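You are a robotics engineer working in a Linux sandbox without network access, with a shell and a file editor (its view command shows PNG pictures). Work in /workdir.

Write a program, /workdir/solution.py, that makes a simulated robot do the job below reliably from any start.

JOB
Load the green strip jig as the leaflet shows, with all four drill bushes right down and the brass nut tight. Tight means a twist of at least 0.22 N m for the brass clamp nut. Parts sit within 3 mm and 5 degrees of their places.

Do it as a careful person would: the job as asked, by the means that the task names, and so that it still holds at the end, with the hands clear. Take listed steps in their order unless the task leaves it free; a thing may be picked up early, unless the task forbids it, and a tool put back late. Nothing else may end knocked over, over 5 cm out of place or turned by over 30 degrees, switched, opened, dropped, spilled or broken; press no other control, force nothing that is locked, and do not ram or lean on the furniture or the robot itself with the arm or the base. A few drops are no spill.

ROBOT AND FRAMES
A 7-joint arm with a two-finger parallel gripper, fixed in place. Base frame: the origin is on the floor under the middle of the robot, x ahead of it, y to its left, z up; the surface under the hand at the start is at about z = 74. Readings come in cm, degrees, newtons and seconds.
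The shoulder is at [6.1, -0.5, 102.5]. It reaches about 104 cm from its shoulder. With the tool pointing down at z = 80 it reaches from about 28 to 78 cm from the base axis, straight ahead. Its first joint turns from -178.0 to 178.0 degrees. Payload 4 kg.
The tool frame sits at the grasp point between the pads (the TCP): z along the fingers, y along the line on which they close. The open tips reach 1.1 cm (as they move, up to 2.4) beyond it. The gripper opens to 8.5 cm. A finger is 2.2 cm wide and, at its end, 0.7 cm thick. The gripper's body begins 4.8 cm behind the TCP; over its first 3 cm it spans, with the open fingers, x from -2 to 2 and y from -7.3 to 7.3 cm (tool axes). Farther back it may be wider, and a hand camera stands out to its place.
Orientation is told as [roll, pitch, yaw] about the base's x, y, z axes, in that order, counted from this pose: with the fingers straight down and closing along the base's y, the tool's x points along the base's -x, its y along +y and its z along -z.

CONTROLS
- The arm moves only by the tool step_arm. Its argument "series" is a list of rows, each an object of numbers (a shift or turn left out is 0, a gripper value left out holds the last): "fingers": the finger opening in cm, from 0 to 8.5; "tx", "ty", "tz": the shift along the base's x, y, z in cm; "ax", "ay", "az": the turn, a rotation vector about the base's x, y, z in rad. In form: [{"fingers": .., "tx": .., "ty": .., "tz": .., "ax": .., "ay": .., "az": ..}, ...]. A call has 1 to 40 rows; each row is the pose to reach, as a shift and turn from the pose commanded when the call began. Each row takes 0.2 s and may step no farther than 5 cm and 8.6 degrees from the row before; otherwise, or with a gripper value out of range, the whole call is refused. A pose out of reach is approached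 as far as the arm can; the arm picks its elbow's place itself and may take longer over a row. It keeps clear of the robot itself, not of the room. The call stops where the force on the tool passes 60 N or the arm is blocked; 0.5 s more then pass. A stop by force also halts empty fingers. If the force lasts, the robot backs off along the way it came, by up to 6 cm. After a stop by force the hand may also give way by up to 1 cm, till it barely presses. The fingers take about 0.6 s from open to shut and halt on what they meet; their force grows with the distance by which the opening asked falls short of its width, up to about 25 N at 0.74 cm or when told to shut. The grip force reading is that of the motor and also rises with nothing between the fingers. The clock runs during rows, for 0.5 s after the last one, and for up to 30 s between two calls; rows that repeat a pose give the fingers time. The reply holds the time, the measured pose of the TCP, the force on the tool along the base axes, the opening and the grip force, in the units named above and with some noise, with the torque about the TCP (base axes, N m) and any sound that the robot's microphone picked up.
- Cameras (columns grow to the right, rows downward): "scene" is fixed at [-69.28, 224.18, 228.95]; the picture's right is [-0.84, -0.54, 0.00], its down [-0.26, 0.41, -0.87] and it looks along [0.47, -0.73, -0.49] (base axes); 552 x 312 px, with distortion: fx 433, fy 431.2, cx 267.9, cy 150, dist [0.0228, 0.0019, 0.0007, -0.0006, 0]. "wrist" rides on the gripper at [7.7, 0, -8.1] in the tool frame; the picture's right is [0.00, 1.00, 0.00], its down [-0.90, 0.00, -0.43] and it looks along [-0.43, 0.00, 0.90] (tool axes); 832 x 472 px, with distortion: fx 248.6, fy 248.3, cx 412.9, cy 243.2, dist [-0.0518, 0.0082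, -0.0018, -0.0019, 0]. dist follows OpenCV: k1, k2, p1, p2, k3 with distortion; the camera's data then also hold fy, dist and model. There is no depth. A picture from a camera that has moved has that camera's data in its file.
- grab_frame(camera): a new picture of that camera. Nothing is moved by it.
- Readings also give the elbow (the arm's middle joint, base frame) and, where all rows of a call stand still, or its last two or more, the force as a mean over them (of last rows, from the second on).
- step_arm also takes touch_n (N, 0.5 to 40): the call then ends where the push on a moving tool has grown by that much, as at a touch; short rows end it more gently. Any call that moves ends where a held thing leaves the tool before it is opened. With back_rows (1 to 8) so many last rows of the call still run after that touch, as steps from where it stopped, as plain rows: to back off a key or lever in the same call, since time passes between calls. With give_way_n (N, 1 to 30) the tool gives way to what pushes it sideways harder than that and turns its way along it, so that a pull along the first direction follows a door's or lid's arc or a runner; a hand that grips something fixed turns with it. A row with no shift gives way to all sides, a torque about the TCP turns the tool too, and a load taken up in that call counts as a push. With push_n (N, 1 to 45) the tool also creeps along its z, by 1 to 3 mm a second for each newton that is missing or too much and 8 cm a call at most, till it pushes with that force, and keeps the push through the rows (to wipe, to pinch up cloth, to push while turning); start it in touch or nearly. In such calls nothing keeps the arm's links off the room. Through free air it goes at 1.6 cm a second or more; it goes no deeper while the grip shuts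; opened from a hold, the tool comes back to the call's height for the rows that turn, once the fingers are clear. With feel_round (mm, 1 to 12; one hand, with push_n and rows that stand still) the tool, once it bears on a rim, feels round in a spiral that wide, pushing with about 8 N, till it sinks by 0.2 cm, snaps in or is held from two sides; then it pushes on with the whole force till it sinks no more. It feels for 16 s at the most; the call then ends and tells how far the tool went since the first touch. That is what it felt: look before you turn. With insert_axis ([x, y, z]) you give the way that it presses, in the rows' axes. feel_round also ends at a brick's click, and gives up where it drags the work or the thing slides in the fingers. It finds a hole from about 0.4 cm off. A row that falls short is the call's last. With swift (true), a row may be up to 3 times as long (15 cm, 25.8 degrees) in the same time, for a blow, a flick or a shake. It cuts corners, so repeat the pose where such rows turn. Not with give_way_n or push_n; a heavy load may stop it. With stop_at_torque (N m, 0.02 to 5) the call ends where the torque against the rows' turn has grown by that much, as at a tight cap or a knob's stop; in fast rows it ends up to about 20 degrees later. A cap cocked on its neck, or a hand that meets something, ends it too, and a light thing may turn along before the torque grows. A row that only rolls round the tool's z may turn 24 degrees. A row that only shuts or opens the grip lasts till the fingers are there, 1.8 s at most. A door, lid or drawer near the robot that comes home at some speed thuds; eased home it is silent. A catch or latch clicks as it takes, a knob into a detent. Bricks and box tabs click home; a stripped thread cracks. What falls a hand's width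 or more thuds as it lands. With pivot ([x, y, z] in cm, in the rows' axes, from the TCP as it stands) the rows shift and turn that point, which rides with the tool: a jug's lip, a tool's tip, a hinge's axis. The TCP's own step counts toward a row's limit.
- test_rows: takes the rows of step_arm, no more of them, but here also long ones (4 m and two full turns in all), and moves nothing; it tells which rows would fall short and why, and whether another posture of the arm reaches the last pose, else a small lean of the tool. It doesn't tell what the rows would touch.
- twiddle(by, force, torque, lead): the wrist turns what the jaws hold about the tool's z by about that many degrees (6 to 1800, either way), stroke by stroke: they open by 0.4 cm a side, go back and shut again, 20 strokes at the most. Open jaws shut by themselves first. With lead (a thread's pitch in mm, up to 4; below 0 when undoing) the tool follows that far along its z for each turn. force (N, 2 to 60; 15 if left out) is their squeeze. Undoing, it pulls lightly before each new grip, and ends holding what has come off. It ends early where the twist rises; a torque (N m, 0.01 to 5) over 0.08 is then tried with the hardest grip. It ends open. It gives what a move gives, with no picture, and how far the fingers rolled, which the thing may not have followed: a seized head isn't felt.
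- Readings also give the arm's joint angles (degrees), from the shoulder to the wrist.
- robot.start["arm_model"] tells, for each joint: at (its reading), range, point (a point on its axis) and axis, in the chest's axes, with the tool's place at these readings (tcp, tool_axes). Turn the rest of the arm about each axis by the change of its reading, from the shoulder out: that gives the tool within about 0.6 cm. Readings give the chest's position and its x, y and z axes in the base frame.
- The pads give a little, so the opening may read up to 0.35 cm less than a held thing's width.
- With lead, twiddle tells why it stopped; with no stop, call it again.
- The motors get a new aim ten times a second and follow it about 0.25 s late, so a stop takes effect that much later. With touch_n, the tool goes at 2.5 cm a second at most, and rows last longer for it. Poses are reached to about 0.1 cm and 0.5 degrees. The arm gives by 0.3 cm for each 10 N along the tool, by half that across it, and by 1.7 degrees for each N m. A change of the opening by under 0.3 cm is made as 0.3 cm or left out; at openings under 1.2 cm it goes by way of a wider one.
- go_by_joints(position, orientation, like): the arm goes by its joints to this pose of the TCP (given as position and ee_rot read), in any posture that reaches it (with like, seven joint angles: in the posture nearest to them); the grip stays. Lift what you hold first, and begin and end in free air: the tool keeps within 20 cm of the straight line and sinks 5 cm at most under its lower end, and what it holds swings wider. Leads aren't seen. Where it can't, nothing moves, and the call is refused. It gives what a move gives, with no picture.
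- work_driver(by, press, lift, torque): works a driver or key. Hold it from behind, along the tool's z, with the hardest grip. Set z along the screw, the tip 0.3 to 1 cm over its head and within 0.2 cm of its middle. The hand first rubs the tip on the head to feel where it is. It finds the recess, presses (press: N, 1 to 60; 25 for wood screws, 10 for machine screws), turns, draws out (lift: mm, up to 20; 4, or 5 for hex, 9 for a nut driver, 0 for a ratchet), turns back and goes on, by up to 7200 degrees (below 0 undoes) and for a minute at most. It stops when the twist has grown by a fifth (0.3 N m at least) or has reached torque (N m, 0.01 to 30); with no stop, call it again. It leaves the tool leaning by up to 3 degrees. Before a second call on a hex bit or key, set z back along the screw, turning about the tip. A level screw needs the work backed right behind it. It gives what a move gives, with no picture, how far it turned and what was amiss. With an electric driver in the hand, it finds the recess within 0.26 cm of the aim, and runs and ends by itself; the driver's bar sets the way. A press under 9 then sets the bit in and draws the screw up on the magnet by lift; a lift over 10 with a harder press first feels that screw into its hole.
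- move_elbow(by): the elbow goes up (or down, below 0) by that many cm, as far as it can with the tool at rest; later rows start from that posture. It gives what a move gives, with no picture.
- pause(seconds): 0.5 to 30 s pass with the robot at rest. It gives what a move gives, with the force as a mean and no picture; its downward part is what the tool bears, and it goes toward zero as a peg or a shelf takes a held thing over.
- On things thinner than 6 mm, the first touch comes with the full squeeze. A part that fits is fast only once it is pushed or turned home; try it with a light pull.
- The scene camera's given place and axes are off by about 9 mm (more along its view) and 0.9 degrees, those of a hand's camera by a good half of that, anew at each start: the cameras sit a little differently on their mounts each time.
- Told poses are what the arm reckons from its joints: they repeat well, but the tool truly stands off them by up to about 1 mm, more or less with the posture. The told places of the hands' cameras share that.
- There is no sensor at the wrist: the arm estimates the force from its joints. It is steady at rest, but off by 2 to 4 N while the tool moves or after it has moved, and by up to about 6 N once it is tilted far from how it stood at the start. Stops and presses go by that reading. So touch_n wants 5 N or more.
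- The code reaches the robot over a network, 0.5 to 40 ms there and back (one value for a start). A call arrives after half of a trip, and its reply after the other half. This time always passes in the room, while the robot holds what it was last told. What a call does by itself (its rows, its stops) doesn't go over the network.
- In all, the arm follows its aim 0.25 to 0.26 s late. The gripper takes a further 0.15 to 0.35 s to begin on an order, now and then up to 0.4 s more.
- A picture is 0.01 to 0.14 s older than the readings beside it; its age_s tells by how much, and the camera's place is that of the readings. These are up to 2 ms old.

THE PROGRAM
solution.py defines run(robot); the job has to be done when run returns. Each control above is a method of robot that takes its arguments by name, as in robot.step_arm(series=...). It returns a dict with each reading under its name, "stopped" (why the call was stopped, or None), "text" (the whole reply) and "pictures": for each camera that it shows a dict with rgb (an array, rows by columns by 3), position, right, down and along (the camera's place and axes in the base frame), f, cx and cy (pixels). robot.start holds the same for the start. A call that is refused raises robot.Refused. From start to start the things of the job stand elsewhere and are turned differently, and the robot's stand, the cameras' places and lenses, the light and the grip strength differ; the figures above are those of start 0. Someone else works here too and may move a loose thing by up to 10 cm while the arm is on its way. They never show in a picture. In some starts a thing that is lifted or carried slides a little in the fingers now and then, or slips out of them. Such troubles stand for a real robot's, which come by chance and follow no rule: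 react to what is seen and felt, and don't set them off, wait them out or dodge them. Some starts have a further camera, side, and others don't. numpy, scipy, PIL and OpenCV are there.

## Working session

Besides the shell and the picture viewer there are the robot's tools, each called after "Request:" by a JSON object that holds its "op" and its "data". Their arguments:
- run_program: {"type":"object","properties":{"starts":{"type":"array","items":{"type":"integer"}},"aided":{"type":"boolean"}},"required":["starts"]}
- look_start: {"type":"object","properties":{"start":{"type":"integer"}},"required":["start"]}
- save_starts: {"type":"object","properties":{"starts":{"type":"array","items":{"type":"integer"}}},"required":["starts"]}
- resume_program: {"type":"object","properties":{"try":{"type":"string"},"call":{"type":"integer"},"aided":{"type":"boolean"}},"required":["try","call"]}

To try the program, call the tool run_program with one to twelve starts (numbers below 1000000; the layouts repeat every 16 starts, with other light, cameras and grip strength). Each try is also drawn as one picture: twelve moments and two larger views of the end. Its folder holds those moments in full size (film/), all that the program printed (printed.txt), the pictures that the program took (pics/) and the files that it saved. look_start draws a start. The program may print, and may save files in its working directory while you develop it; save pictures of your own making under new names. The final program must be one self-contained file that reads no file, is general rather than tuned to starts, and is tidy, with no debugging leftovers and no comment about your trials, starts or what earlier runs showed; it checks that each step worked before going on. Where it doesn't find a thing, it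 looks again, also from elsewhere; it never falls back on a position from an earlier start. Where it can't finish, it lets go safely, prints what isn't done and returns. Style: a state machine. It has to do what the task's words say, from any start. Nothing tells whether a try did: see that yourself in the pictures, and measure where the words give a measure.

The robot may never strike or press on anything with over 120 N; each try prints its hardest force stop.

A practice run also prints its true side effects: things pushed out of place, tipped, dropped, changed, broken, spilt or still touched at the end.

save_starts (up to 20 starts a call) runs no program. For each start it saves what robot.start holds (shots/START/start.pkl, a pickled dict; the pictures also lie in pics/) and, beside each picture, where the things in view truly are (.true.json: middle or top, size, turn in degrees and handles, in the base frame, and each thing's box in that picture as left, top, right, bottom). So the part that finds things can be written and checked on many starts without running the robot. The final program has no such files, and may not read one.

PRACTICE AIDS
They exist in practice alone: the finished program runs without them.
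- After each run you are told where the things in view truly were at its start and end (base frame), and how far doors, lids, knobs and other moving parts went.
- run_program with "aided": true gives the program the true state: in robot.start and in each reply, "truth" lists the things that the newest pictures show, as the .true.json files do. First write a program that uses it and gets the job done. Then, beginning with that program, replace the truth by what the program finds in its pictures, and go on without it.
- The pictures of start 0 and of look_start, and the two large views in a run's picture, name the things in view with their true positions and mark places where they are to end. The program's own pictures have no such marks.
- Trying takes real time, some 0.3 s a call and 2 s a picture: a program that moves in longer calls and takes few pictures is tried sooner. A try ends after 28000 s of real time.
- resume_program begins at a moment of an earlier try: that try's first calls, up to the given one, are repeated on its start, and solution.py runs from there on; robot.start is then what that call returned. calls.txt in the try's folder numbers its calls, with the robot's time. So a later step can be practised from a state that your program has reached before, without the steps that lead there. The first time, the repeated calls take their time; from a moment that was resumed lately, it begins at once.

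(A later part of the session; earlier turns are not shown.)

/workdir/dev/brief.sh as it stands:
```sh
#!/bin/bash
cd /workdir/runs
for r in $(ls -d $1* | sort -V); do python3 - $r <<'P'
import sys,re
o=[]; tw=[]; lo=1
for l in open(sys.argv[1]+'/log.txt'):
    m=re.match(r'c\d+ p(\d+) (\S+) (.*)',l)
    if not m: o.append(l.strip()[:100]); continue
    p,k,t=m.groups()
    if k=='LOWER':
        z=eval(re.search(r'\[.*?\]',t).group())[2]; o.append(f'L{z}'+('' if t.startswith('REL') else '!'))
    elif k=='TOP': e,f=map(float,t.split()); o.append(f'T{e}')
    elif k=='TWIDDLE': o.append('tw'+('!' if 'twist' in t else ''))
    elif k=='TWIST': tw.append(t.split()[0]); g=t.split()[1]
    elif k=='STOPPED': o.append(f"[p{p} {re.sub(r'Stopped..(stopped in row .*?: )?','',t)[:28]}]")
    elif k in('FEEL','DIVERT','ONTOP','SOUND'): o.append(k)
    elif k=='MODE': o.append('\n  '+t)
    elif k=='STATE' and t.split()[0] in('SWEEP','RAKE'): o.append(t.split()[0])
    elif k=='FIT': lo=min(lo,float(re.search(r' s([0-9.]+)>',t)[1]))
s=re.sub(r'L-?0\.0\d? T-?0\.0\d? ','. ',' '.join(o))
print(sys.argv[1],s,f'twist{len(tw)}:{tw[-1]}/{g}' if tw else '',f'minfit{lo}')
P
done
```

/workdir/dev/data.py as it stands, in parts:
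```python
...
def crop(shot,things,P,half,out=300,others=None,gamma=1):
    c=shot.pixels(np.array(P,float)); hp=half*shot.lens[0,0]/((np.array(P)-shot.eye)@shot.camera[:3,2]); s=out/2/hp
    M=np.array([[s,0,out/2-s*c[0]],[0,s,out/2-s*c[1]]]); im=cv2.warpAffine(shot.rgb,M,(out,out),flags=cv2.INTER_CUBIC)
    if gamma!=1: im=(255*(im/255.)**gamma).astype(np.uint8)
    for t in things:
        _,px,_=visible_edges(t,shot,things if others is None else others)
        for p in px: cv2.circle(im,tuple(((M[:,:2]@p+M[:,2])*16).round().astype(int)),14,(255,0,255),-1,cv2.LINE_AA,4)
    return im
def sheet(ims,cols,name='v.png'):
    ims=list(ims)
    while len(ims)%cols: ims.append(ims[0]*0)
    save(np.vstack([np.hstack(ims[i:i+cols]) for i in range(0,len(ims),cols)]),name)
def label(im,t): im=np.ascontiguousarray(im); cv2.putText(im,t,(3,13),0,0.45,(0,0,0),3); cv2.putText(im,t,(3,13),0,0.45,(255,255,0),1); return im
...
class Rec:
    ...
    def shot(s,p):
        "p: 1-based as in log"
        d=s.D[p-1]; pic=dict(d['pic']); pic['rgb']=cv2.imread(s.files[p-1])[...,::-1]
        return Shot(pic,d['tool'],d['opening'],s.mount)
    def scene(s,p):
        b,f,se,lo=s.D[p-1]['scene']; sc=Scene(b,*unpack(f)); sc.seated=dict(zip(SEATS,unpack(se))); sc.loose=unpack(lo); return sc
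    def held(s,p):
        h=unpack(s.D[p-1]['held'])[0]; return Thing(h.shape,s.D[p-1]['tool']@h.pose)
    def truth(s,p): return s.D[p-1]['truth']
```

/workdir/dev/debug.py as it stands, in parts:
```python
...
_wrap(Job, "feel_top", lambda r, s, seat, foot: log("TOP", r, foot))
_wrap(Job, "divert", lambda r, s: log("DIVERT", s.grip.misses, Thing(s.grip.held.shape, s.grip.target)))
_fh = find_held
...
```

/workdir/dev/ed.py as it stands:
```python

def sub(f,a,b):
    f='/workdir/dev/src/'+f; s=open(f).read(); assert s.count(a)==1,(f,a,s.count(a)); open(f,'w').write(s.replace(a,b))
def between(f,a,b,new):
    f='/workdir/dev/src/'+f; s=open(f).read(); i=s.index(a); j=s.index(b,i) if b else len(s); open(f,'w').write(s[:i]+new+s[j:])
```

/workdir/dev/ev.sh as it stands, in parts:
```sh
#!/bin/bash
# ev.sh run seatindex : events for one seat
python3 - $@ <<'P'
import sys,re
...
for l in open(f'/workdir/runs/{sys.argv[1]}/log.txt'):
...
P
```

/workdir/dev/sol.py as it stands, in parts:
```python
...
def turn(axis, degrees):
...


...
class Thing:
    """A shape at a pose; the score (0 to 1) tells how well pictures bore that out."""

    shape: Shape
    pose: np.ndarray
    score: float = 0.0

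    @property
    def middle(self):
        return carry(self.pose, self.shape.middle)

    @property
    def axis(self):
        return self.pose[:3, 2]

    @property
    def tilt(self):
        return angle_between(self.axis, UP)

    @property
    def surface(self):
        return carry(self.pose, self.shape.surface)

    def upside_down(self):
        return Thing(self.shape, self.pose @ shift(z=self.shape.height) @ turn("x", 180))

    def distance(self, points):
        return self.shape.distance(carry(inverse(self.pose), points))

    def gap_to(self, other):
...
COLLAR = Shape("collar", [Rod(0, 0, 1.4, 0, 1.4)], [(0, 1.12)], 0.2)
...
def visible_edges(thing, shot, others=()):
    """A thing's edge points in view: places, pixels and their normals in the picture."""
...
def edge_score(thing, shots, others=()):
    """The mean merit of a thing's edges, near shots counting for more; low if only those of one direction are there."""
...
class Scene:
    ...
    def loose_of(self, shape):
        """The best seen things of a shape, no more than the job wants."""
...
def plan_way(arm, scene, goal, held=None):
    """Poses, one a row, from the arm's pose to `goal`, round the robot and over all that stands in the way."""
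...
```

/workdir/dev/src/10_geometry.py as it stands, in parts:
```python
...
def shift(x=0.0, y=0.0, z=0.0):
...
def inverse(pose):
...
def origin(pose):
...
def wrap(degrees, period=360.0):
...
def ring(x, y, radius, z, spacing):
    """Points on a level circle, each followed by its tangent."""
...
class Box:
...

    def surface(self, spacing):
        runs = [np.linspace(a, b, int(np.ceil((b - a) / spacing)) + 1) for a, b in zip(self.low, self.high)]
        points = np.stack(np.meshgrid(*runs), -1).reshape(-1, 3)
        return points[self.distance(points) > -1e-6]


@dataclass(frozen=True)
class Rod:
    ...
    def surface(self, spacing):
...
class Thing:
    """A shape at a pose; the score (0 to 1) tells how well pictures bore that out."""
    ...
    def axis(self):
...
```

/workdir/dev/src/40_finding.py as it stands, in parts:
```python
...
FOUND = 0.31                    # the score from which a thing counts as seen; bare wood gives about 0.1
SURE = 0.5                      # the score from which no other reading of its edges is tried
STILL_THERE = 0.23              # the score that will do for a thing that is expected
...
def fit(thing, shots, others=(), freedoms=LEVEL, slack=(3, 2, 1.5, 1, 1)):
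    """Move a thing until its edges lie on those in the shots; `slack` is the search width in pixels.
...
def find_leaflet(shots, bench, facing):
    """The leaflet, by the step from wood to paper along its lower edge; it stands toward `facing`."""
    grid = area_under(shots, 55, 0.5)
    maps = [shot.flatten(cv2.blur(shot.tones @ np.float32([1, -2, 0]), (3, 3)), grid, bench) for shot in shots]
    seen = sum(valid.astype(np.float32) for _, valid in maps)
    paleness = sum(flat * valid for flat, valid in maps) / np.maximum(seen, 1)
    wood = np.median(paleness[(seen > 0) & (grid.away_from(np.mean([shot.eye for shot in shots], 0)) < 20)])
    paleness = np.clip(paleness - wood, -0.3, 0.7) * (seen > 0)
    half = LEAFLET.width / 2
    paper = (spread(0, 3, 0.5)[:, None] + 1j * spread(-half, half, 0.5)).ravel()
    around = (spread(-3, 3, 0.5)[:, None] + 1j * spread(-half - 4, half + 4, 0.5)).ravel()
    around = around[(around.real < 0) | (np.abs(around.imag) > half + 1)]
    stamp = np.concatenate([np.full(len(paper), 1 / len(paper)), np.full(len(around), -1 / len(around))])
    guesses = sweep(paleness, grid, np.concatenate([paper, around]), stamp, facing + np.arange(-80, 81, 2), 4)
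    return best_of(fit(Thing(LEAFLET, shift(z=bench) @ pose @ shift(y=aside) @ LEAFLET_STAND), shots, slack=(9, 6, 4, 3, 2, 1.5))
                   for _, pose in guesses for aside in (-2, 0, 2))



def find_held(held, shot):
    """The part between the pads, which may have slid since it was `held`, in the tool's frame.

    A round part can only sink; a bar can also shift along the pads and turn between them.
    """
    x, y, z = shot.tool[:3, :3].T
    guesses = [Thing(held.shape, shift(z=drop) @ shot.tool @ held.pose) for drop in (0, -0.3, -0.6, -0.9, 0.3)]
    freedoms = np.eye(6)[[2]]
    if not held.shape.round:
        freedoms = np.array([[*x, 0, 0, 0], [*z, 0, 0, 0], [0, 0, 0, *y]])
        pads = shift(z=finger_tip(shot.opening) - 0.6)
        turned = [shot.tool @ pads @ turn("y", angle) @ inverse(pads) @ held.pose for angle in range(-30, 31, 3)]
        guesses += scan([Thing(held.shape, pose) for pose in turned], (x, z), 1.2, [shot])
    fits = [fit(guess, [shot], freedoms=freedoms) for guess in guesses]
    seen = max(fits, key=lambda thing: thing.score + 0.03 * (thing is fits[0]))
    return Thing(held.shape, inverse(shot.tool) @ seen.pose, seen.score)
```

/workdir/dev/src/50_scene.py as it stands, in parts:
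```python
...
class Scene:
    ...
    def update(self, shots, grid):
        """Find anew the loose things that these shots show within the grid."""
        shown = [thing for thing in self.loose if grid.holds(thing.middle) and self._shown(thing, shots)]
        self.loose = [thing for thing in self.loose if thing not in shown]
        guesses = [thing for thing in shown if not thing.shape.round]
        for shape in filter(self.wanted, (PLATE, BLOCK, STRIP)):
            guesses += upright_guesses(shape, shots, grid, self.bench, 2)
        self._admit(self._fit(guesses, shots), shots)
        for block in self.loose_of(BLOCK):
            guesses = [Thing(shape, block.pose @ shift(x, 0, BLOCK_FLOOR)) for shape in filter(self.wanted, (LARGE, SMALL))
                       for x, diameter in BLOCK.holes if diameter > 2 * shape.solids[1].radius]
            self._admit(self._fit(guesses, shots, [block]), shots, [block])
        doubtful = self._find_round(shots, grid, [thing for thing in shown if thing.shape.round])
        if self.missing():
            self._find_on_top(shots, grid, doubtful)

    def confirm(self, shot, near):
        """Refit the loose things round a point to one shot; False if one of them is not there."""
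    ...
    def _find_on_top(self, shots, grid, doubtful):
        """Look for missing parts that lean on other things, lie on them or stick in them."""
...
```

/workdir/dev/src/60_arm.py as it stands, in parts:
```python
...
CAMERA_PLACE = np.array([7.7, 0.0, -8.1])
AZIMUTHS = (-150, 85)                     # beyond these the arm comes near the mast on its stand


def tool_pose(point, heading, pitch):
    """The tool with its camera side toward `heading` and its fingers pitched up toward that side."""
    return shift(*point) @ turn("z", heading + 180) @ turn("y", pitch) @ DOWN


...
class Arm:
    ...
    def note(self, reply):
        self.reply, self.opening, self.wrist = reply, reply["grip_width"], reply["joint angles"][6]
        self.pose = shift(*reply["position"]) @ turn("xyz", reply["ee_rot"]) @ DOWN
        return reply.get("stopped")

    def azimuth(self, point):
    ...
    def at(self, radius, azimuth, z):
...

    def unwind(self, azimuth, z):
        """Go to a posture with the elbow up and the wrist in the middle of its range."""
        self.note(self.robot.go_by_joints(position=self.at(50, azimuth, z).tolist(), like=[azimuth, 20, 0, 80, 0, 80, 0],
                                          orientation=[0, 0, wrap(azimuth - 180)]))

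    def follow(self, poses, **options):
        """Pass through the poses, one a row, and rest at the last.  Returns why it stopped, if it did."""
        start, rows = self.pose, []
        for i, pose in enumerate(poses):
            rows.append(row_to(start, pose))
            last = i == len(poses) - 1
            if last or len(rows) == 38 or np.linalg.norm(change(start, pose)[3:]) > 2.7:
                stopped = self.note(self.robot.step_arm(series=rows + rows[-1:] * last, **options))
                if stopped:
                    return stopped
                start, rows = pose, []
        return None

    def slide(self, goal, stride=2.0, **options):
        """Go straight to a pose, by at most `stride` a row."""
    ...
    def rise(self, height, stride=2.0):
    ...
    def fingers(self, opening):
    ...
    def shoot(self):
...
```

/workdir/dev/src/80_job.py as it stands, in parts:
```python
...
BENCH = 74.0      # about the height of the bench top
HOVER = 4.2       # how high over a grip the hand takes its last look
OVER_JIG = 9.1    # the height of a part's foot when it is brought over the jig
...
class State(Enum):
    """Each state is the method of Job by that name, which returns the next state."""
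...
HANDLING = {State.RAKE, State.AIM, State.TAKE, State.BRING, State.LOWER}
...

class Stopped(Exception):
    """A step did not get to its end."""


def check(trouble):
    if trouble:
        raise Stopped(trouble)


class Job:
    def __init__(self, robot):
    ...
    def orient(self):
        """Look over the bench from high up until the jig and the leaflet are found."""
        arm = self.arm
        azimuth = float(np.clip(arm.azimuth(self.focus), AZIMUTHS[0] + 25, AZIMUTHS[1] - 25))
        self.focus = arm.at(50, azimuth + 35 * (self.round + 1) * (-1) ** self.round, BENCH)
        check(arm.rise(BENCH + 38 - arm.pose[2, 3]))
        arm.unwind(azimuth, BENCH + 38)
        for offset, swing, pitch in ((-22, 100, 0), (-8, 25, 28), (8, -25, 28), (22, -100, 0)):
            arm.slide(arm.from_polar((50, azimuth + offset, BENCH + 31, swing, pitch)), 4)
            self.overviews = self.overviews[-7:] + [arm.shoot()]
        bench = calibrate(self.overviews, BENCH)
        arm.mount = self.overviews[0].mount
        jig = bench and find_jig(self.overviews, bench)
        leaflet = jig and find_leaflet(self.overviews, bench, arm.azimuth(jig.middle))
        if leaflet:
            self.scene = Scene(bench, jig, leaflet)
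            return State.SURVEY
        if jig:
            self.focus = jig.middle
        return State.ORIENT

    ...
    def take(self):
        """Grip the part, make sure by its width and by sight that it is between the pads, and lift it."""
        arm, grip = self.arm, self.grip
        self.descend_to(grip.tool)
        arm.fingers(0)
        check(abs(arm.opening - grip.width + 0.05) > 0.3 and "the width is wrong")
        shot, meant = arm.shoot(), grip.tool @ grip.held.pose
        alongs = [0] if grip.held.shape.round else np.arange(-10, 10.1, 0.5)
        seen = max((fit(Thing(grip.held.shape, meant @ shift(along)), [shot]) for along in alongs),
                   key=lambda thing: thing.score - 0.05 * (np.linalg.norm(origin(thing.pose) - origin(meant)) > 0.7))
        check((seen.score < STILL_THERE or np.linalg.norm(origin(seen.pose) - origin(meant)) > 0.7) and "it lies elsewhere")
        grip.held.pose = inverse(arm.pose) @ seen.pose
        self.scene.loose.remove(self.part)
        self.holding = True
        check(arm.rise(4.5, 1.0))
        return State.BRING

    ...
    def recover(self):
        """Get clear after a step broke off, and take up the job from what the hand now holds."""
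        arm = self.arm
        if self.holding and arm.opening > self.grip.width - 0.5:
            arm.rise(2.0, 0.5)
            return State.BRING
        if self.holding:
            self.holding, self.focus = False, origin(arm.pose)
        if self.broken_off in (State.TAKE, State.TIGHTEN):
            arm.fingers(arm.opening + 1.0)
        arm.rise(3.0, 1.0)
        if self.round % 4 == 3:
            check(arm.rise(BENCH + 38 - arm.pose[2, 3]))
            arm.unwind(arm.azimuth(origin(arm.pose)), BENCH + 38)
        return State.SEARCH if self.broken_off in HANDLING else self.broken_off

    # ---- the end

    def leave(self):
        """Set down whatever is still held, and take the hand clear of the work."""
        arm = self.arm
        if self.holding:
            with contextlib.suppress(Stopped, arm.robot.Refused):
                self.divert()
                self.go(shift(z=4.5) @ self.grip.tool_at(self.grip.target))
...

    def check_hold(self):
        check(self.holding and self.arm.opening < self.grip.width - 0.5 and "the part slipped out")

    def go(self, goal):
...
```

```bash
cd /workdir/dev; ./ev.sh 018_start0 7 | head -80; cat ../runs/018_start0/printed.txt
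```

```text
c396 p94 GRIP <brass nut [48.12, -20.01, 74.94] y-0.2 t0.0 s0.60> [46.63, -25.41, 76.91, 10.21, 0.0] 5.19 0.27 True 0.00
c399 p95 AIM True <brass nut [48.09, -19.99, 74.94] y-0.3 t0.0 s0.60> 0.54 [-0.02, 0.02, 0.0]
c404 p96 FIT <brass nut [48.14, -19.95, 74.94] y164.7 t0.0 s0.58> [0.04, 0.04, 0.0]
c405 p96 MODE jig
c408 p96 INJECT <brass nut [64.36, 4.52, 81.54] y-90.2 t0.0 s0.00>
c418 p100 ONTOP [brass nut]
c418 p100 STATE SWEEP 7 0
c427 p104 ONTOP [brass nut]
c432 p106 UPD <brass nut [41.9, 9.0, 74.94] y-0.1 t180.0 s0.59>
c432 p106 GRIP <brass nut [41.9, 9.0, 74.94] y-0.1 t180.0 s0.59> [37.02, 14.07, 76.61, 0.82, 0.0] 5.19 45.02 False -0.00
c435 p107 AIM True <brass nut [41.88, 8.92, 74.94] y-0.1 t180.0 s0.59> 0.47 [-0.02, -0.08, 0.0]
c440 p108 FIT <brass nut [41.93, 8.89, 74.94] y14.9 t180.0 s0.42> [0.05, -0.03, 0.0]
c443 p109 HELD1 0.39 [-0.0, 0.0, -0.06][0.0, 0.0, -0.0]
c446 p109 LOWER RELEASE [0.02, -0.01, 0.04][-0.2, -0.2, 0.4] [-1.00 -0.40 0.20]
c457 p113 UPD <brass nut [50.96, 30.09, 74.94] y-0.0 t180.0 s0.54>
c457 p113 GRIP <brass nut [50.96, 30.09, 74.94] y-0.0 t180.0 s0.54> [53.8, 32.8, 76.64, 72.17, 48.0] 5.19 22.03 False -42.00
c460 p114 AIM True <brass nut [51.01, 30.05, 74.94] y-0.1 t180.0 s0.54> 0.44 [0.05, -0.04, 0.0]
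c465 p115 FIT <brass nut [51.1, 30.04, 74.94] y105.1 t180.0 s0.42> [0.07, -0.01, 0.0]
c468 p116 HELD1 0.36 [0.03, -0.0, 0.04][0.0, 0.0, 0.0]
c471 p116 LOWER RELEASE [-0.0, 0.06, -0.04][-0.2, 0.2, -0.4] [-0.80 0.70 0.40]
c482 p120 UPD <brass nut [50.87, 30.04, 75.73] y-61.2 t90.0 s0.40> <brass nut [51.17, 29.49, 75.73] y118.6 t90.0 s0.32>
c491 p124 UPD <brass nut [50.85, 30.05, 75.73] y-61.7 t90.0 s0.41> <brass nut [51.16, 29.5, 75.73] y118.4 t90.0 s0.33>
c500 p128 UPD <brass nut [50.85, 30.06, 75.73] y-62.0 t90.0 s0.41> <brass nut [51.15, 29.51, 75.73] y118.6 t90.0 s0.32>
c500 p128 STATE SURVEY 7 0
c527 p140 UPD <brass nut [50.86, 30.08, 75.74] y-60.7 t90.0 s0.43> <brass nut [51.18, 29.55, 75.74] y120.8 t90.0 s0.32>
c536 p144 UPD <brass nut [50.84, 30.06, 75.74] y-62.4 t90.0 s0.40> <brass nut [51.14, 29.51, 75.74] y118.2 t90.0 s0.31>
c536 p144 STATE SWEEP 7 1
c541 p146 UPD <brass nut [50.92, 30.07, 75.74] y-63.2 t90.0 s0.42>
c546 p148 UPD <brass nut [50.85, 30.11, 75.74] y-65.2 t90.0 s0.41> <brass nut [51.18, 29.51, 75.74] y120.0 t90.0 s0.31>
c555 p152 UPD <brass nut [50.85, 30.11, 75.74] y-65.2 t90.0 s0.41> <brass nut [51.18, 29.51, 75.74] y120.0 t90.0 s0.31>
c564 p156 UPD <brass nut [50.85, 30.11, 75.74] y-65.2 t90.0 s0.41>
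c573 p160 UPD <brass nut [50.85, 30.11, 75.74] y-65.2 t90.0 s0.41>
c578 p162 UPD <brass nut [50.85, 30.11, 75.74] y-65.2 t90.0 s0.41>
c587 p166 UPD <brass nut [50.85, 30.11, 75.74] y-65.2 t90.0 s0.41>
c592 p168 UPD <brass nut [50.85, 30.11, 75.74] y-65.2 t90.0 s0.41>
c601 p172 UPD <brass nut [50.85, 30.11, 75.74] y-65.2 t90.0 s0.41>
c610 p176 UPD <brass nut [50.85, 30.11, 75.74] y-65.2 t90.0 s0.41>
c616 p178 UPD <brass nut [50.85, 30.11, 75.74] y-65.2 t90.0 s0.41>
c625 p182 UPD <brass nut [50.85, 30.11, 75.74] y-65.2 t90.0 s0.41>
c630 p184 UPD <brass nut [50.85, 30.11, 75.74] y-65.2 t90.0 s0.41>
c639 p188 UPD <brass nut [50.85, 30.11, 75.74] y-65.2 t90.0 s0.41>
c639 p188 GRIP <brass nut [50.85, 30.11, 75.74] y-65.2 t90.0 s0.41> [53.92, 33.15, 77.35, -98.38, -24.0] 5.19 5.68 True 66.00
c642 p189 AIM True <brass nut [50.9, 30.17, 75.74] y-62.6 t90.0 s0.41> 0.57 [0.05, 0.06, 0.0]
c647 p190 FIT <brass nut [50.91, 30.15, 75.74] y-64.4 t90.0 s0.49> [0.01, -0.02, 0.0]
c651 p191 HELD1 0.44 [0.02, 0.0, -0.01][-0.0, 0.0, 0.0]
c654 p191 LOWER RELEASE [0.04, -0.13, 0.16][-0.4, 0.3, -0.1] [-0.10 -0.50 -0.40]
c661 p191 TOP 0.02 6.85
The jig is loaded and the nut is tight.
899s cpu286 310MB 728c 193p RECOVER2x1 SEARCH2x1 RECOVER3x1 SEARCH3x3 LOWER3x3 RECOVER4x1 SEARCH4x1 RECOVER5x1 SEARCH5x2 LOWER5x2 RECOVER6x5 PRESS6x5 SEARCH6x1 SWEEP6x1 RECOVER7x1 SEARCH7x6 SWEEP7x2 LOWER7x3
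```

```bash
cd /workdir/dev; cat > x1.py <<'P'
from data import *
R=Rec('018_start14'); ims=[]
for p in (69,70,76,82,160,161):
    s=R.shot(p); h=R.held(p) if p!=69 else R.scene(p).loose_of(COLLAR)[0]
    t=[x for x in R.truth(p) if 'collar' in x['name']]
    print(p,s.opening,h.middle.round(2),t and (t[0]['centre'],t[0]['tilt']), edge_score(h,[s]), len(visible_edges(h,s)[0]))
    ims.append(label(crop(s,[h],h.middle,5,330),str(p)))
sheet(ims,3)
P
python3 x1.py
```

```text
69 3.25 [81.22 17.07 75.32] ([81.2, 17.1, 75.4], 90) 0.6442036587867879 79
70 1.39 [81.31 17.05 75.39] ([81.2, 17.1, 75.4], 90) 1.0924777597148827e-06 10
76 1.39 [81.17 16.99 75.32] ([81.1, 17.0, 75.4], 90) 7.578144787107055e-07 10
82 1.39 [83.37 18.18 75.28] ([83.3, 18.2, 75.4], 90) 2.18656529282768e-06 10
160 1.39 [84.05 18.5  75.28] ([84.0, 18.5, 75.4], 90) 0.46144173335356 19
161 1.39 [51.1  30.96 79.86] ([51.2, 31.0, 79.9], 90) 0.01705091776275046 17
```

View /workdir/dev/v.png

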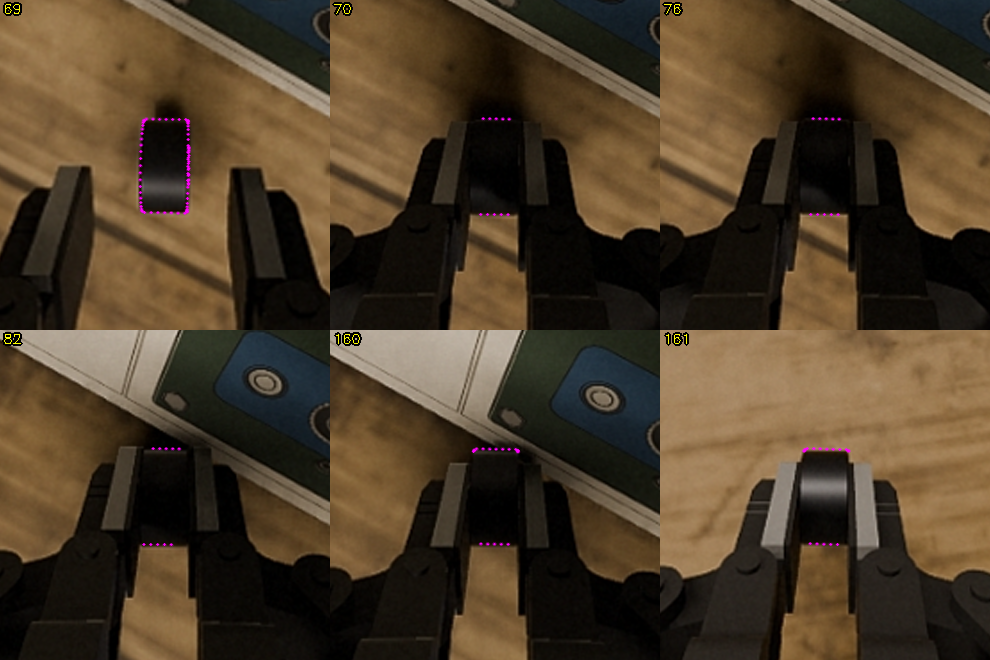

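```bash
cd /workdir/dev; cat > x2.py <<'P'
from ed import *
sub('10_geometry.py','''    def surface(self, spacing):
        levels = np.linspace(self.bottom, self.top, int(np.ceil((self.top - self.bottom) / spacing)) + 1)
        rims = [ring(self.x, self.y, self.radius, z, spacing)[:, :3] for z in levels]
        return np.vstack(rims + [[self.x, self.y, self.bottom], [self.x, self.y, self.top]])
''','''    def surface(self, spacing):
        """Points on the side and along the axis."""
        levels = np.linspace(self.bottom, self.top, int(np.ceil((self.top - self.bottom) / spacing)) + 1)
        rims = [ring(self.x, self.y, self.radius, z, spacing)[:, :3] for z in levels]
        return np.vstack(rims + [[self.x, self.y, z] for z in levels])
''')
sub('40_finding.py','''SURE = 0.5 ''','''PLAIN = 0.4                     # the score that it takes for a thing beyond those that the job wants
SURE = 0.5 ''')
sub('40_finding.py','''aside in (-2, 0, 2))



''','''aside in (-2, 0, 2))


''')
sub('50_scene.py','''            self._find_on_top(shots, grid, doubtful)
''','''            self._find_on_top(shots, grid, doubtful)
        self.loose = [thing for thing in self.loose if thing.score > PLAIN or thing in self.loose_of(thing.shape)]
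''')
sub('60_arm.py','''        self.reply, self.opening, self.wrist = reply, reply["grip_width"], reply["joint angles"][6]
''','''        self.reply, self.opening = reply, reply["grip_width"]
        _, _, self.elbow_swing, _, _, self.wrist_bend, self.wrist = reply["joint angles"]
''')
between('60_arm.py','    def unwind(','    def follow(','''    def unwind(self, azimuth, z):
        """Draw up and in, and go to a posture with the elbow up and the wrist in the middle of its range."""
        check(self.rise(min(z - self.pose[2, 3], 15)))
        check(self.slide(shift(*self.at(50, self.azimuth(origin(self.pose)), z) - origin(self.pose)) @ self.pose))
        self.note(self.robot.go_by_joints(position=self.at(50, azimuth, z).tolist(), orientation=[0, 0, wrap(azimuth - 180)],
                                          like=[azimuth, 20, 0, 80, 0, 80, 0]))

    def keep_posture(self, z):
        """Undo a wrist that has flipped over or come to its end, and an elbow that has swung out."""
        if self.wrist_bend < 0 or abs(self.wrist) > 174:
            self.unwind(self.azimuth(origin(self.pose)), z)
        elif abs(self.elbow_swing) > 45:
            self.note(self.robot.move_elbow(by=20))

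''')
sub('80_job.py','''class Stopped(Exception):
    """A step did not get to its end."""


def check(trouble):
    if trouble:
        raise Stopped(trouble)


''','')
sub('60_arm.py','''def tool_pose(point''','''class Stopped(Exception):
    """A step did not get to its end."""


def check(trouble):
    if trouble:
        raise Stopped(trouble)


def tool_pose(point''')
sub('80_job.py','''        check(arm.rise(BENCH + 38 - arm.pose[2, 3]))
        arm.unwind(azimuth, BENCH + 38)
        for''','''        arm.unwind(azimuth, ALOFT)
        for''')
sub('80_job.py','''        if self.round % 4 == 3:
            check(arm.rise(BENCH + 38 - arm.pose[2, 3]))
            arm.unwind(arm.azimuth(origin(arm.pose)), BENCH + 38)
''','''        if self.round % 4 == 3:
            arm.unwind(arm.azimuth(origin(arm.pose)), ALOFT)
''')
sub('80_job.py','''HOVER = 4.2 ''','''ALOFT = 112.0     # the height at which the hand is clear of everything, the leaflet included
HOVER = 4.2 ''')
sub('80_job.py','''        arm = self.arm
        check(arm.follow(plan_way(''','''        arm = self.arm
        arm.keep_posture(ALOFT)
        check(arm.follow(plan_way(''')
between('80_job.py','''        shot, meant = arm.shoot(), grip.tool @ grip.held.pose''','''        self.scene.loose.remove(self.part)''','''        pose = grip.tool @ grip.held.pose
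        if grip.width == grip.held.shape.width:    # pads on the end faces of a round part hide it
            seen = find_gripped(Thing(grip.held.shape, pose), arm.shoot())
            check(seen is None and "it lies elsewhere")
            pose = seen.pose
        grip.held.pose = inverse(arm.pose) @ pose
''')
sub('40_finding.py','''def find_held(held, shot):''','''def find_gripped(part, shot):
    """The part just gripped, as the shot shows it; None if it is not where it was thought to lie."""
    def in_place(thing):
        return np.linalg.norm(thing.middle - part.middle) < 0.7

    alongs = [0] if part.shape.round else np.arange(-10, 10.1, 0.5)
    seen = max((fit(Thing(part.shape, part.pose @ shift(along)), [shot]) for along in alongs),
               key=lambda thing: thing.score + 0.05 * in_place(thing))
    return seen if seen.score > STILL_THERE and in_place(seen) else None


def find_held(held, shot):''')
P
python3 x2.py
cat > cfg.py <<'P'

def run(robot):
    a=Arm(robot); print(a.reply["joint angles"], a.reply["position"])
    r=robot.move_elbow(by=20); print(r["text"]); a.note(r)
    a.slide(tool_pose((43.72,16.47,85.92),a.azimuth(np.array([43.72,16.47,85.92])),18.7)); print(a.reply["text"])
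    r=robot.move_elbow(by=20); print(r["text"]); a.note(r)
    r=robot.move_elbow(by=20); print(r["text"]); a.note(r)
P
./build.sh cfg.py; python3 -c "import sys; sys.path.insert(0,'/workdir'); import solution"
```

```text
(no output)
```

Request:
{"op": "resume_program", "data": {"try": "018_start0", "call": 295, "aided": true}}

```text
start 0: the program ran to its end; ended at 638 s after 4 calls; force stops 0; side effects: none; picture: runs/019_start0/film.png
truly, at the start (base frame, cm): steel wear strip middle [54.3, 31.0, 74.6], turned 28.0 degrees; blue bush plate middle [74.4, 45.5, 74.7], turned 19.0 degrees; large drill bush middle [56.0, -1.7, 75.3], turned -137.0 degrees; large drill bush middle [71.0, -15.2, 75.9], turned -90.0 degrees; small drill bush middle [65.3, -20.2, 75.3], turned -15.0 degrees; small drill bush middle [62.7, -28.0, 75.3], turned 170.0 degrees; clamp collar middle [80.5, -20.4, 74.7], turned 169.0 degrees; brass clamp nut middle [48.2, -20.1, 74.9], turned 122.0 degrees
truly, at the end (base frame, cm): steel wear strip middle [66.0, 10.0, 76.6], turned 90.0 degrees; blue bush plate middle [66.0, 10.0, 77.9], turned -90.0 degrees; large drill bush middle [66.0, 3.8, 78.6], turned 17.0 degrees; small drill bush middle [51.2, 30.2, 75.3], turned -47.0 degrees; small drill bush middle [66.0, 6.7, 78.6], turned -101.0 degrees; brass clamp nut middle [48.2, -20.1, 74.9], turned 122.0 degrees; drill bush block middle [71.0, -17.0, 74.9], turned -90.0 degrees
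[86.8, 72.0, 38.8, 84.5, 30.3, 56.0, -132.6] [49.8, 31.04, 79.57]
time: 631.3
position: [49.81, 31.07, 79.59]
ee_rot: [-7.9, 65.1, 130.4]
wrist_force: [0.6, 1.0, -0.4]
ft_torque: [-0.29, 0.0, -0.21]
grip_width: 8.51
grip_force: 0.2
joint angles: [75.5, 67.0, 17.8, 83.9, 50.4, 66.2, -146.3]
elbow: [16.19, 37.39, 118.79]
out of reach, approached as far as the arm can: row 1
chest position: [-0.0, 0.0, 102.47]
chest axes: [[1.0, 0.0, 0.0], [0.0, 1.0, 0.0], [0.0, 0.0, 1.0]]
time: 635.1
position: [43.75, 16.39, 85.9]
ee_rot: [0.1, 18.9, -156.6]
wrist_force: [-0.7, 0.8, -2.3]
ft_torque: [0.03, -0.14, -0.12]
grip_width: 8.51
grip_force: 0.0
joint angles: [62.3, 26.4, 51.5, 129.2, 119.6, -25.9, -120.1]
elbow: [15.61, 16.59, 139.89]
joints allow a turn about the tool's z of: [70.0, -350.0]
chest position: [-0.0, 0.0, 102.47]
chest axes: [[1.0, 0.0, 0.0], [0.0, 1.0, 0.0], [0.0, 0.0, 1.0]]
time: 636.7
position: [43.77, 16.48, 85.88]
ee_rot: [0.1, 18.9, -156.6]
wrist_force: [-1.1, 1.4, -0.8]
ft_torque: [-0.14, -0.21, -0.15]
grip_width: 8.51
grip_force: 0.0
joint angles: [46.2, 21.7, 29.0, 128.6, 138.9, -17.0, -139.4]
elbow: [17.4, 11.0, 141.5]
out of reach, approached as far as the arm can: row 1
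chest position: [-0.0, 0.0, 102.47]
chest axes: [[1.0, 0.0, 0.0], [0.0, 1.0, 0.0], [0.0, 0.0, 1.0]]
time: 637.5
position: [43.75, 16.49, 85.88]
ee_rot: [0.1, 18.9, -156.6]
wrist_force: [-1.1, 1.6, -0.9]
ft_torque: [-0.14, -0.23, -0.17]
grip_width: 8.51
grip_force: 0.0
joint angles: [46.3, 21.7, 29.0, 128.6, 138.9, -17.0, -139.3]
elbow: [17.4, 11.0, 141.5]
out of reach, approached as far as the arm can: row 1
chest position: [-0.0, 0.0, 102.47]
chest axes: [[1.0, 0.0, 0.0], [0.0, 1.0, 0.0], [0.0, 0.0, 1.0]]
```

```bash
cd /workdir/dev; cat > x2.py <<'P'
from ed import *
sub('60_arm.py','''        self.reply, self.opening = reply, reply["grip_width"]
        _, _, self.elbow_swing, _, _, self.wrist_bend, self.wrist = reply["joint angles"]
''','''        self.reply, self.opening, self.wrist = reply, reply["grip_width"], reply["joint angles"][6]
''')
between('60_arm.py','    def unwind(','    def follow(','''    @property
    def wound_up(self):
        """Whether the wrist has flipped over or come to the end of its turn."""
        return self.reply["joint angles"][5] < 0 or abs(self.wrist) > 174

    def unwind(self, azimuth=None):
        """Draw up and in, and go to a posture with the elbow up and the wrist in the middle of its range."""
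        here = self.azimuth(origin(self.pose))
        azimuth = here if azimuth is None else azimuth
        check(self.rise(min(ALOFT - self.pose[2, 3], 15)))
        check(self.slide(shift(*self.at(50, here, ALOFT) - origin(self.pose)) @ self.pose))
        self.note(self.robot.go_by_joints(position=self.at(50, azimuth, ALOFT).tolist(),
                                          orientation=[0, 0, wrap(azimuth - 180)], like=[azimuth, 20, 0, 80, 0, 80, 0]))

''')
sub('80_job.py','''ALOFT = 112.0     # the height at which the hand is clear of everything, the leaflet included
''','')
sub('60_arm.py','''AZIMUTHS = (-150, 85) ''','''ALOFT = 112.0                             # a height at which the hand is clear of all that is on the bench
AZIMUTHS = (-150, 85) ''')
sub('80_job.py','arm.unwind(azimuth, ALOFT)','arm.unwind(azimuth)')
sub('80_job.py','''        arm.keep_posture(ALOFT)
''','''        if arm.wound_up and not self.holding:
            arm.unwind()
''')
between('80_job.py','''        if self.holding and arm.opening > self.grip.width - 0.5:
            arm.rise(2.0''','''    # ---- the end''','''        if self.slipped():
            self.holding, self.focus = False, origin(arm.pose)
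        if self.broken_off in (State.TAKE, State.TIGHTEN) and not self.holding:
            arm.fingers(arm.opening + 1.0)
        arm.rise(3.0, 0.5)
        if arm.wound_up or self.round % 4 == 3:
            arm.unwind()
        if self.holding:
            return State.BRING
        return State.SEARCH if self.broken_off in HANDLING else self.broken_off

''')
sub('80_job.py','''    def check_hold(self):
        check(self.holding and self.arm.opening < self.grip.width - 0.5 and "the part slipped out")
''','''    def slipped(self):
        return self.holding and self.arm.opening < self.grip.width - 0.5

    def check_hold(self):
        check(self.slipped() and "the part slipped out")
''')
P
python3 x2.py
sed -i 's/^_wrap(Job, "divert"/_wrap(Arm, "unwind", lambda r, s, *a: a or log("UNWIND"))\n_wrap(Job, "divert"/' debug.py
sed -i "s/('FEEL','DIVERT','ONTOP','SOUND')/('FEEL','DIVERT','ONTOP','SOUND','UNWIND')/" brief.sh
echo 'SEED=1; WHICH={2,3,4,5,6,7}' > cfg.py; ./build.sh debug.py inject.py cfg.py; python3 -c "import sys; sys.path.insert(0,'/workdir'); import solution"; cat t8.py
```

```text
from data import *
SC={}
for run in (sys.argv[1:] or SETS):
    S,b,T=loadset(run); t0=time.time()
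    jig=find_jig(S[:3],b); leaf=find_leaflet(S[:3],b,bearing(jig.middle)); j0=jig.score; jig=fit(jig,S[:15])
    sc=Scene(b,jig,leaf); sc.update(S[3:13],area_under(S[3:13],22,0.125)); SC[run]=(sc.bench,sc.jig.pose,sc.leaflet.pose,[(t.shape.name,t.pose) for t in sc.loose])
    out=[]
    for t in sc.loose:
        tr=[x for x in T if NAME.get(x['name']) is t.shape and np.linalg.norm(t.middle-x['centre'])<0.6 and abs(x['tilt']-t.tilt)<8]
        out.append(f"{t.shape.name.split()[0 if 'bush' in t.shape.name else -1]}:{t.score:.2f}"+('' if tr else f' FALSE{t.middle.round(1)} {t.tilt:.0f}')+(f'/{t.tilt:.0f}' if t.tilt>5 else ''))
    print(run,f'{time.time()-t0:.0f}s jig {j0:.2f} {jig.score:.2f} leaf {leaf.score:.2f}',len(sc.loose),*out,[m.name for m in sc.missing()])
if len(sys.argv)==1: pickle.dump(SC,open('scenes.pkl','wb'))
```

Request:
{"op": "run_program", "data": {"starts": [4,14,2,7,11,5], "aided": true}}

```text
start 4: the program ran to its end; ended at 1144 s after 468 calls; force stops 0; side effects: none; picture: runs/020_start4/film.png
truly, at the start (base frame, cm): steel wear strip middle [45.9, 28.9, 74.6], turned 27.0 degrees; blue bush plate middle [65.6, 30.9, 74.7], turned -152.0 degrees; large drill bush middle [74.2, 1.2, 75.3], turned 75.0 degrees; large drill bush middle [73.7, -6.2, 75.3], turned 34.0 degrees; small drill bush middle [75.2, -23.0, 75.3], turned -31.0 degrees; small drill bush middle [59.3, -25.8, 75.3], turned -177.0 degrees; clamp collar middle [50.5, 7.3, 74.7], turned 82.0 degrees; brass clamp nut middle [41.0, -16.6, 74.9], turned -15.0 degrees; drill bush block middle [66.0, -22.0, 74.9], turned -90.0 degrees
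truly, at the end (base frame, cm): steel wear strip middle [61.0, 5.0, 76.6], turned -90.0 degrees; blue bush plate middle [61.0, 5.0, 77.9], turned -90.0 degrees; large drill bush middle [61.0, -1.2, 78.5], turned -45.0 degrees; large drill bush middle [61.0, 11.3, 78.5], turned 146.0 degrees; small drill bush middle [61.0, 1.7, 78.5], turned 60.0 degrees; small drill bush middle [61.0, 8.4, 78.5], turned 30.0 degrees; clamp collar middle [61.0, 5.0, 79.3], turned -153.0 degrees; brass clamp nut middle [61.0, 5.0, 80.9], turned 96.0 degrees; leaflet middle [91.5, 4.6, 87.3], turned -91.0 degrees; drill bush block middle [66.0, -22.0, 74.9], turned -90.0 degrees
The jig is loaded and the nut is tight.
636s cpu117 299MB 468c 96p RECOVER2x1 SEARCH2x1 RECOVER3x1 SEARCH3x1 RECOVER4x1 SEARCH4x1 RECOVER5x2 SEARCH5x4 LOWER5x3 RECOVER6x1 SEARCH6x1 RECOVER7x1 SEARCH7x1

start 14: the program ran to its end; ended at 1065 s after 413 calls; force stops 0; side effects: none; picture: runs/020_start14/film.png
truly, at the start (base frame, cm): steel wear strip middle [40.0, 22.4, 74.6], turned 101.0 degrees; blue bush plate middle [79.2, 21.5, 74.7], turned -98.0 degrees; large drill bush middle [75.2, -0.9, 75.3], turned 52.0 degrees; large drill bush middle [59.2, -6.4, 75.9], turned -115.0 degrees; small drill bush middle [70.7, -20.3, 75.3], turned 142.0 degrees; small drill bush middle [84.2, -10.4, 75.3], turned -157.0 degrees; clamp collar middle [79.0, 6.2, 74.7], turned 86.0 degrees; brass clamp nut middle [58.0, -21.2, 74.9], turned -149.0 degrees
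truly, at the end (base frame, cm): steel wear strip middle [66.0, 15.0, 76.6], turned 90.0 degrees; blue bush plate middle [66.0, 15.0, 77.9], turned -90.0 degrees; large drill bush middle [66.0, 8.8, 78.5], turned 100.0 degrees; large drill bush middle [66.1, 21.2, 78.5], turned -45.0 degrees; small drill bush middle [66.0, 11.7, 78.5], turned -87.0 degrees; small drill bush middle [66.1, 18.3, 78.5], turned -68.0 degrees; clamp collar middle [66.1, 14.9, 79.3], turned -138.0 degrees; brass clamp nut middle [66.0, 15.0, 80.9], turned 53.0 degrees; leaflet middle [94.6, 20.6, 87.3], turned -91.0 degrees; drill bush block middle [58.4, -8.0, 74.9], turned -115.0 degrees
The jig is loaded and the nut is tight.
663s cpu159 309MB 413c 84p RECOVER1x1 SEARCH1x1 RECOVER2x1 SEARCH2x1 RECOVER3x1 SEARCH3x1 RECOVER4x1 SEARCH4x1 RECOVER6x1 SEARCH6x1 RECOVER7x1 SEARCH7x2 LOWER7x2

start 2: the program ran to its end; ended at 1045 s after 385 calls; force stops 0; side effects: none; picture: runs/020_start2/film.png
truly, at the start (base frame, cm): steel wear strip middle [41.8, 29.3, 74.6], turned 164.0 degrees; blue bush plate middle [57.0, 57.5, 74.7], turned -29.0 degrees; large drill bush middle [72.8, 7.4, 75.3], turned 135.0 degrees; large drill bush middle [58.4, -9.6, 75.3], turned -62.0 degrees; small drill bush middle [66.4, -6.5, 75.9], turned 115.0 degrees; small drill bush middle [75.9, -7.5, 75.3], turned 74.0 degrees; clamp collar middle [72.4, 12.3, 74.7], turned 174.0 degrees; brass clamp nut middle [52.9, -3.2, 74.9], turned 116.0 degrees
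truly, at the end (base frame, cm): steel wear strip middle [61.0, 20.0, 76.6], turned 90.0 degrees; blue bush plate middle [68.5, 24.8, 74.7], turned -85.0 degrees; large drill bush middle [72.8, 7.4, 75.3], turned 135.0 degrees; large drill bush middle [58.4, -9.6, 75.3], turned -62.0 degrees; small drill bush middle [66.4, -6.5, 75.9], turned 115.0 degrees; small drill bush middle [75.9, -7.5, 75.3], turned 74.0 degrees; clamp collar middle [72.4, 12.3, 74.7], turned 174.0 degrees; brass clamp nut middle [52.9, -3.2, 74.9], turned 116.0 degrees; leaflet middle [90.2, 21.8, 87.3], turned -84.0 degrees; drill bush block middle [66.8, -8.4, 74.9], turned -83.0 degrees
Gave up at CHOOSE. Not done: put in the blue plate; put in the large bush; put in the large bush; put in the small bush; put in the small bush; put in the collar; put in the brass nut; tighten the nut.
1012s cpu559 322MB 385c 155p RAKE1x1 SEARCH1x16 RECOVER1x1 SURVEY1x2 SWEEP1x2

start 7: the program ran to its end; ended at 1628 s after 670 calls; force stops 0; side effects: none; picture: runs/020_start7/film.png
truly, at the start (base frame, cm): steel wear strip middle [49.3, -50.5, 74.6], turned 6.0 degrees; blue bush plate middle [66.3, -60.4, 74.7], turned -172.0 degrees; large drill bush middle [10.1, -66.2, 75.9], turned -179.0 degrees; large drill bush middle [17.0, -74.0, 75.3], turned 22.0 degrees; small drill bush middle [7.4, -60.1, 75.3], turned -122.0 degrees; small drill bush middle [4.3, -54.6, 75.3], turned 19.0 degrees; clamp collar middle [19.7, -54.5, 74.7], turned -146.0 degrees; brass clamp nut middle [4.7, -38.7, 74.9], turned 30.0 degrees; drill bush block middle [4.7, -66.4, 74.9], turned -179.0 degrees
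truly, at the end (base frame, cm): steel wear strip middle [35.0, -61.0, 76.6], turned 0.0 degrees; blue bush plate middle [35.0, -61.0, 77.9], turned -180.0 degrees; large drill bush middle [41.2, -61.0, 78.6], turned -116.0 degrees; large drill bush middle [28.8, -61.0, 78.6], turned 82.0 degrees; small drill bush middle [38.3, -61.0, 78.6], turned -43.0 degrees; small drill bush middle [31.7, -61.0, 78.6], turned 98.0 degrees; clamp collar middle [25.8, -57.5, 76.7], turned -81.0 degrees; brass clamp nut middle [4.7, -38.7, 74.9], turned 30.0 degrees; drill bush block middle [4.7, -66.4, 74.9], turned -179.0 degrees; leaflet middle [48.1, -78.2, 87.3], turned -180.0 degrees
Gave up at CHOOSE. Not done: put in the collar; put in the brass nut; tighten the nut.
1744s cpu1107 335MB 670c 225p RECOVER0x1 SEARCH0x1 RAKE1x1 SEARCH1x1 RECOVER2x1 SEARCH2x1 SWEEP2x1 LOWER3x2 SEARCH3x1 RECOVER4x2 SEARCH4x3 LOWER4x2 LOWER5x2 SEARCH5x1 RECOVER6x1 SEARCH6x16 SURVEY6x2 SWEEP6x2

start 11: the program ran to its end; ended at 966 s after 397 calls; force stops 0; side effects: none; picture: runs/020_start11/film.png
truly, at the start (base frame, cm): steel wear strip middle [56.4, 52.6, 74.6], turned -70.0 degrees; blue bush plate middle [49.6, 27.8, 74.7], turned 100.0 degrees; large drill bush middle [58.9, 3.4, 75.3], turned -143.0 degrees; large drill bush middle [70.0, -5.9, 75.3], turned 99.0 degrees; small drill bush middle [76.3, -3.9, 74.9], turned -67.0 degrees; small drill bush middle [60.7, -2.4, 75.3], turned 135.0 degrees; clamp collar middle [47.6, 12.1, 74.7], turned -85.0 degrees; brass clamp nut middle [43.5, -8.0, 74.9], turned -40.0 degrees
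truly, at the end (base frame, cm): steel wear strip middle [66.0, 20.0, 76.6], turned -90.0 degrees; blue bush plate middle [66.0, 20.0, 77.9], turned 90.0 degrees; large drill bush middle [66.0, 13.8, 78.5], turned -68.0 degrees; large drill bush middle [66.1, 26.2, 78.5], turned -57.0 degrees; small drill bush middle [66.1, 23.2, 78.5], turned 60.0 degrees; small drill bush middle [66.1, 16.7, 78.5], turned -135.0 degrees; clamp collar middle [66.1, 20.0, 79.3], turned 12.0 degrees; brass clamp nut middle [66.0, 20.0, 80.9], turned 116.0 degrees; leaflet middle [85.7, 32.8, 87.3], turned -75.0 degrees; drill bush block middle [79.7, -1.0, 74.9], turned -64.0 degrees
The jig is loaded and the nut is tight.
553s cpu91 315MB 397c 77p RECOVER2x1 SEARCH2x1 LOWER3x3 SEARCH3x2 LOWER5x2 SEARCH5x1 RECOVER6x1 SEARCH6x1 RECOVER7x1 SEARCH7x1

start 5: the program ran to its end; ended at 1221 s after 506 calls; force stops 0; side effects: none; picture: runs/020_start5/film.png
truly, at the start (base frame, cm): steel wear strip middle [53.6, 17.6, 74.6], turned 160.0 degrees; blue bush plate middle [79.8, 29.2, 74.7], turned 60.0 degrees; large drill bush middle [59.7, -5.6, 75.3], turned 73.0 degrees; large drill bush middle [83.6, -8.0, 75.9], turned -113.0 degrees; small drill bush middle [72.0, -13.7, 75.3], turned 153.0 degrees; small drill bush middle [85.2, -17.4, 75.0], turned -113.0 degrees; clamp collar middle [54.6, -6.4, 74.7], turned 84.0 degrees; brass clamp nut middle [54.3, -25.0, 74.9], turned 107.0 degrees
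truly, at the end (base frame, cm): steel wear strip middle [71.0, 5.0, 76.6], turned 90.0 degrees; blue bush plate middle [71.0, 5.0, 77.9], turned 90.0 degrees; large drill bush middle [71.0, 11.3, 78.5], turned 90.0 degrees; large drill bush middle [71.0, -1.2, 78.5], turned 165.0 degrees; small drill bush middle [70.9, 1.7, 78.5], turned 64.0 degrees; small drill bush middle [71.0, 8.3, 78.5], turned 135.0 degrees; clamp collar middle [71.0, 5.0, 79.3], turned -132.0 degrees; brass clamp nut middle [71.0, 5.0, 80.9], turned 87.0 degrees; drill bush block middle [82.9, -9.7, 74.9], turned -113.0 degrees; leaflet middle [101.5, -3.0, 87.3], turned -88.0 degrees
The jig is loaded and the nut is tight.
717s cpu150 297MB 506c 108p RECOVER0x1 SEARCH0x1 RECOVER2x1 SEARCH2x1 LOWER3x2 SEARCH3x1 RECOVER4x1 SEARCH4x2 LOWER4x2 LOWER5x3 SEARCH5x2 RECOVER6x1 SEARCH6x1 RECOVER7x1 SEARCH7x2 SWEEP7x1 LOWER7x2
```

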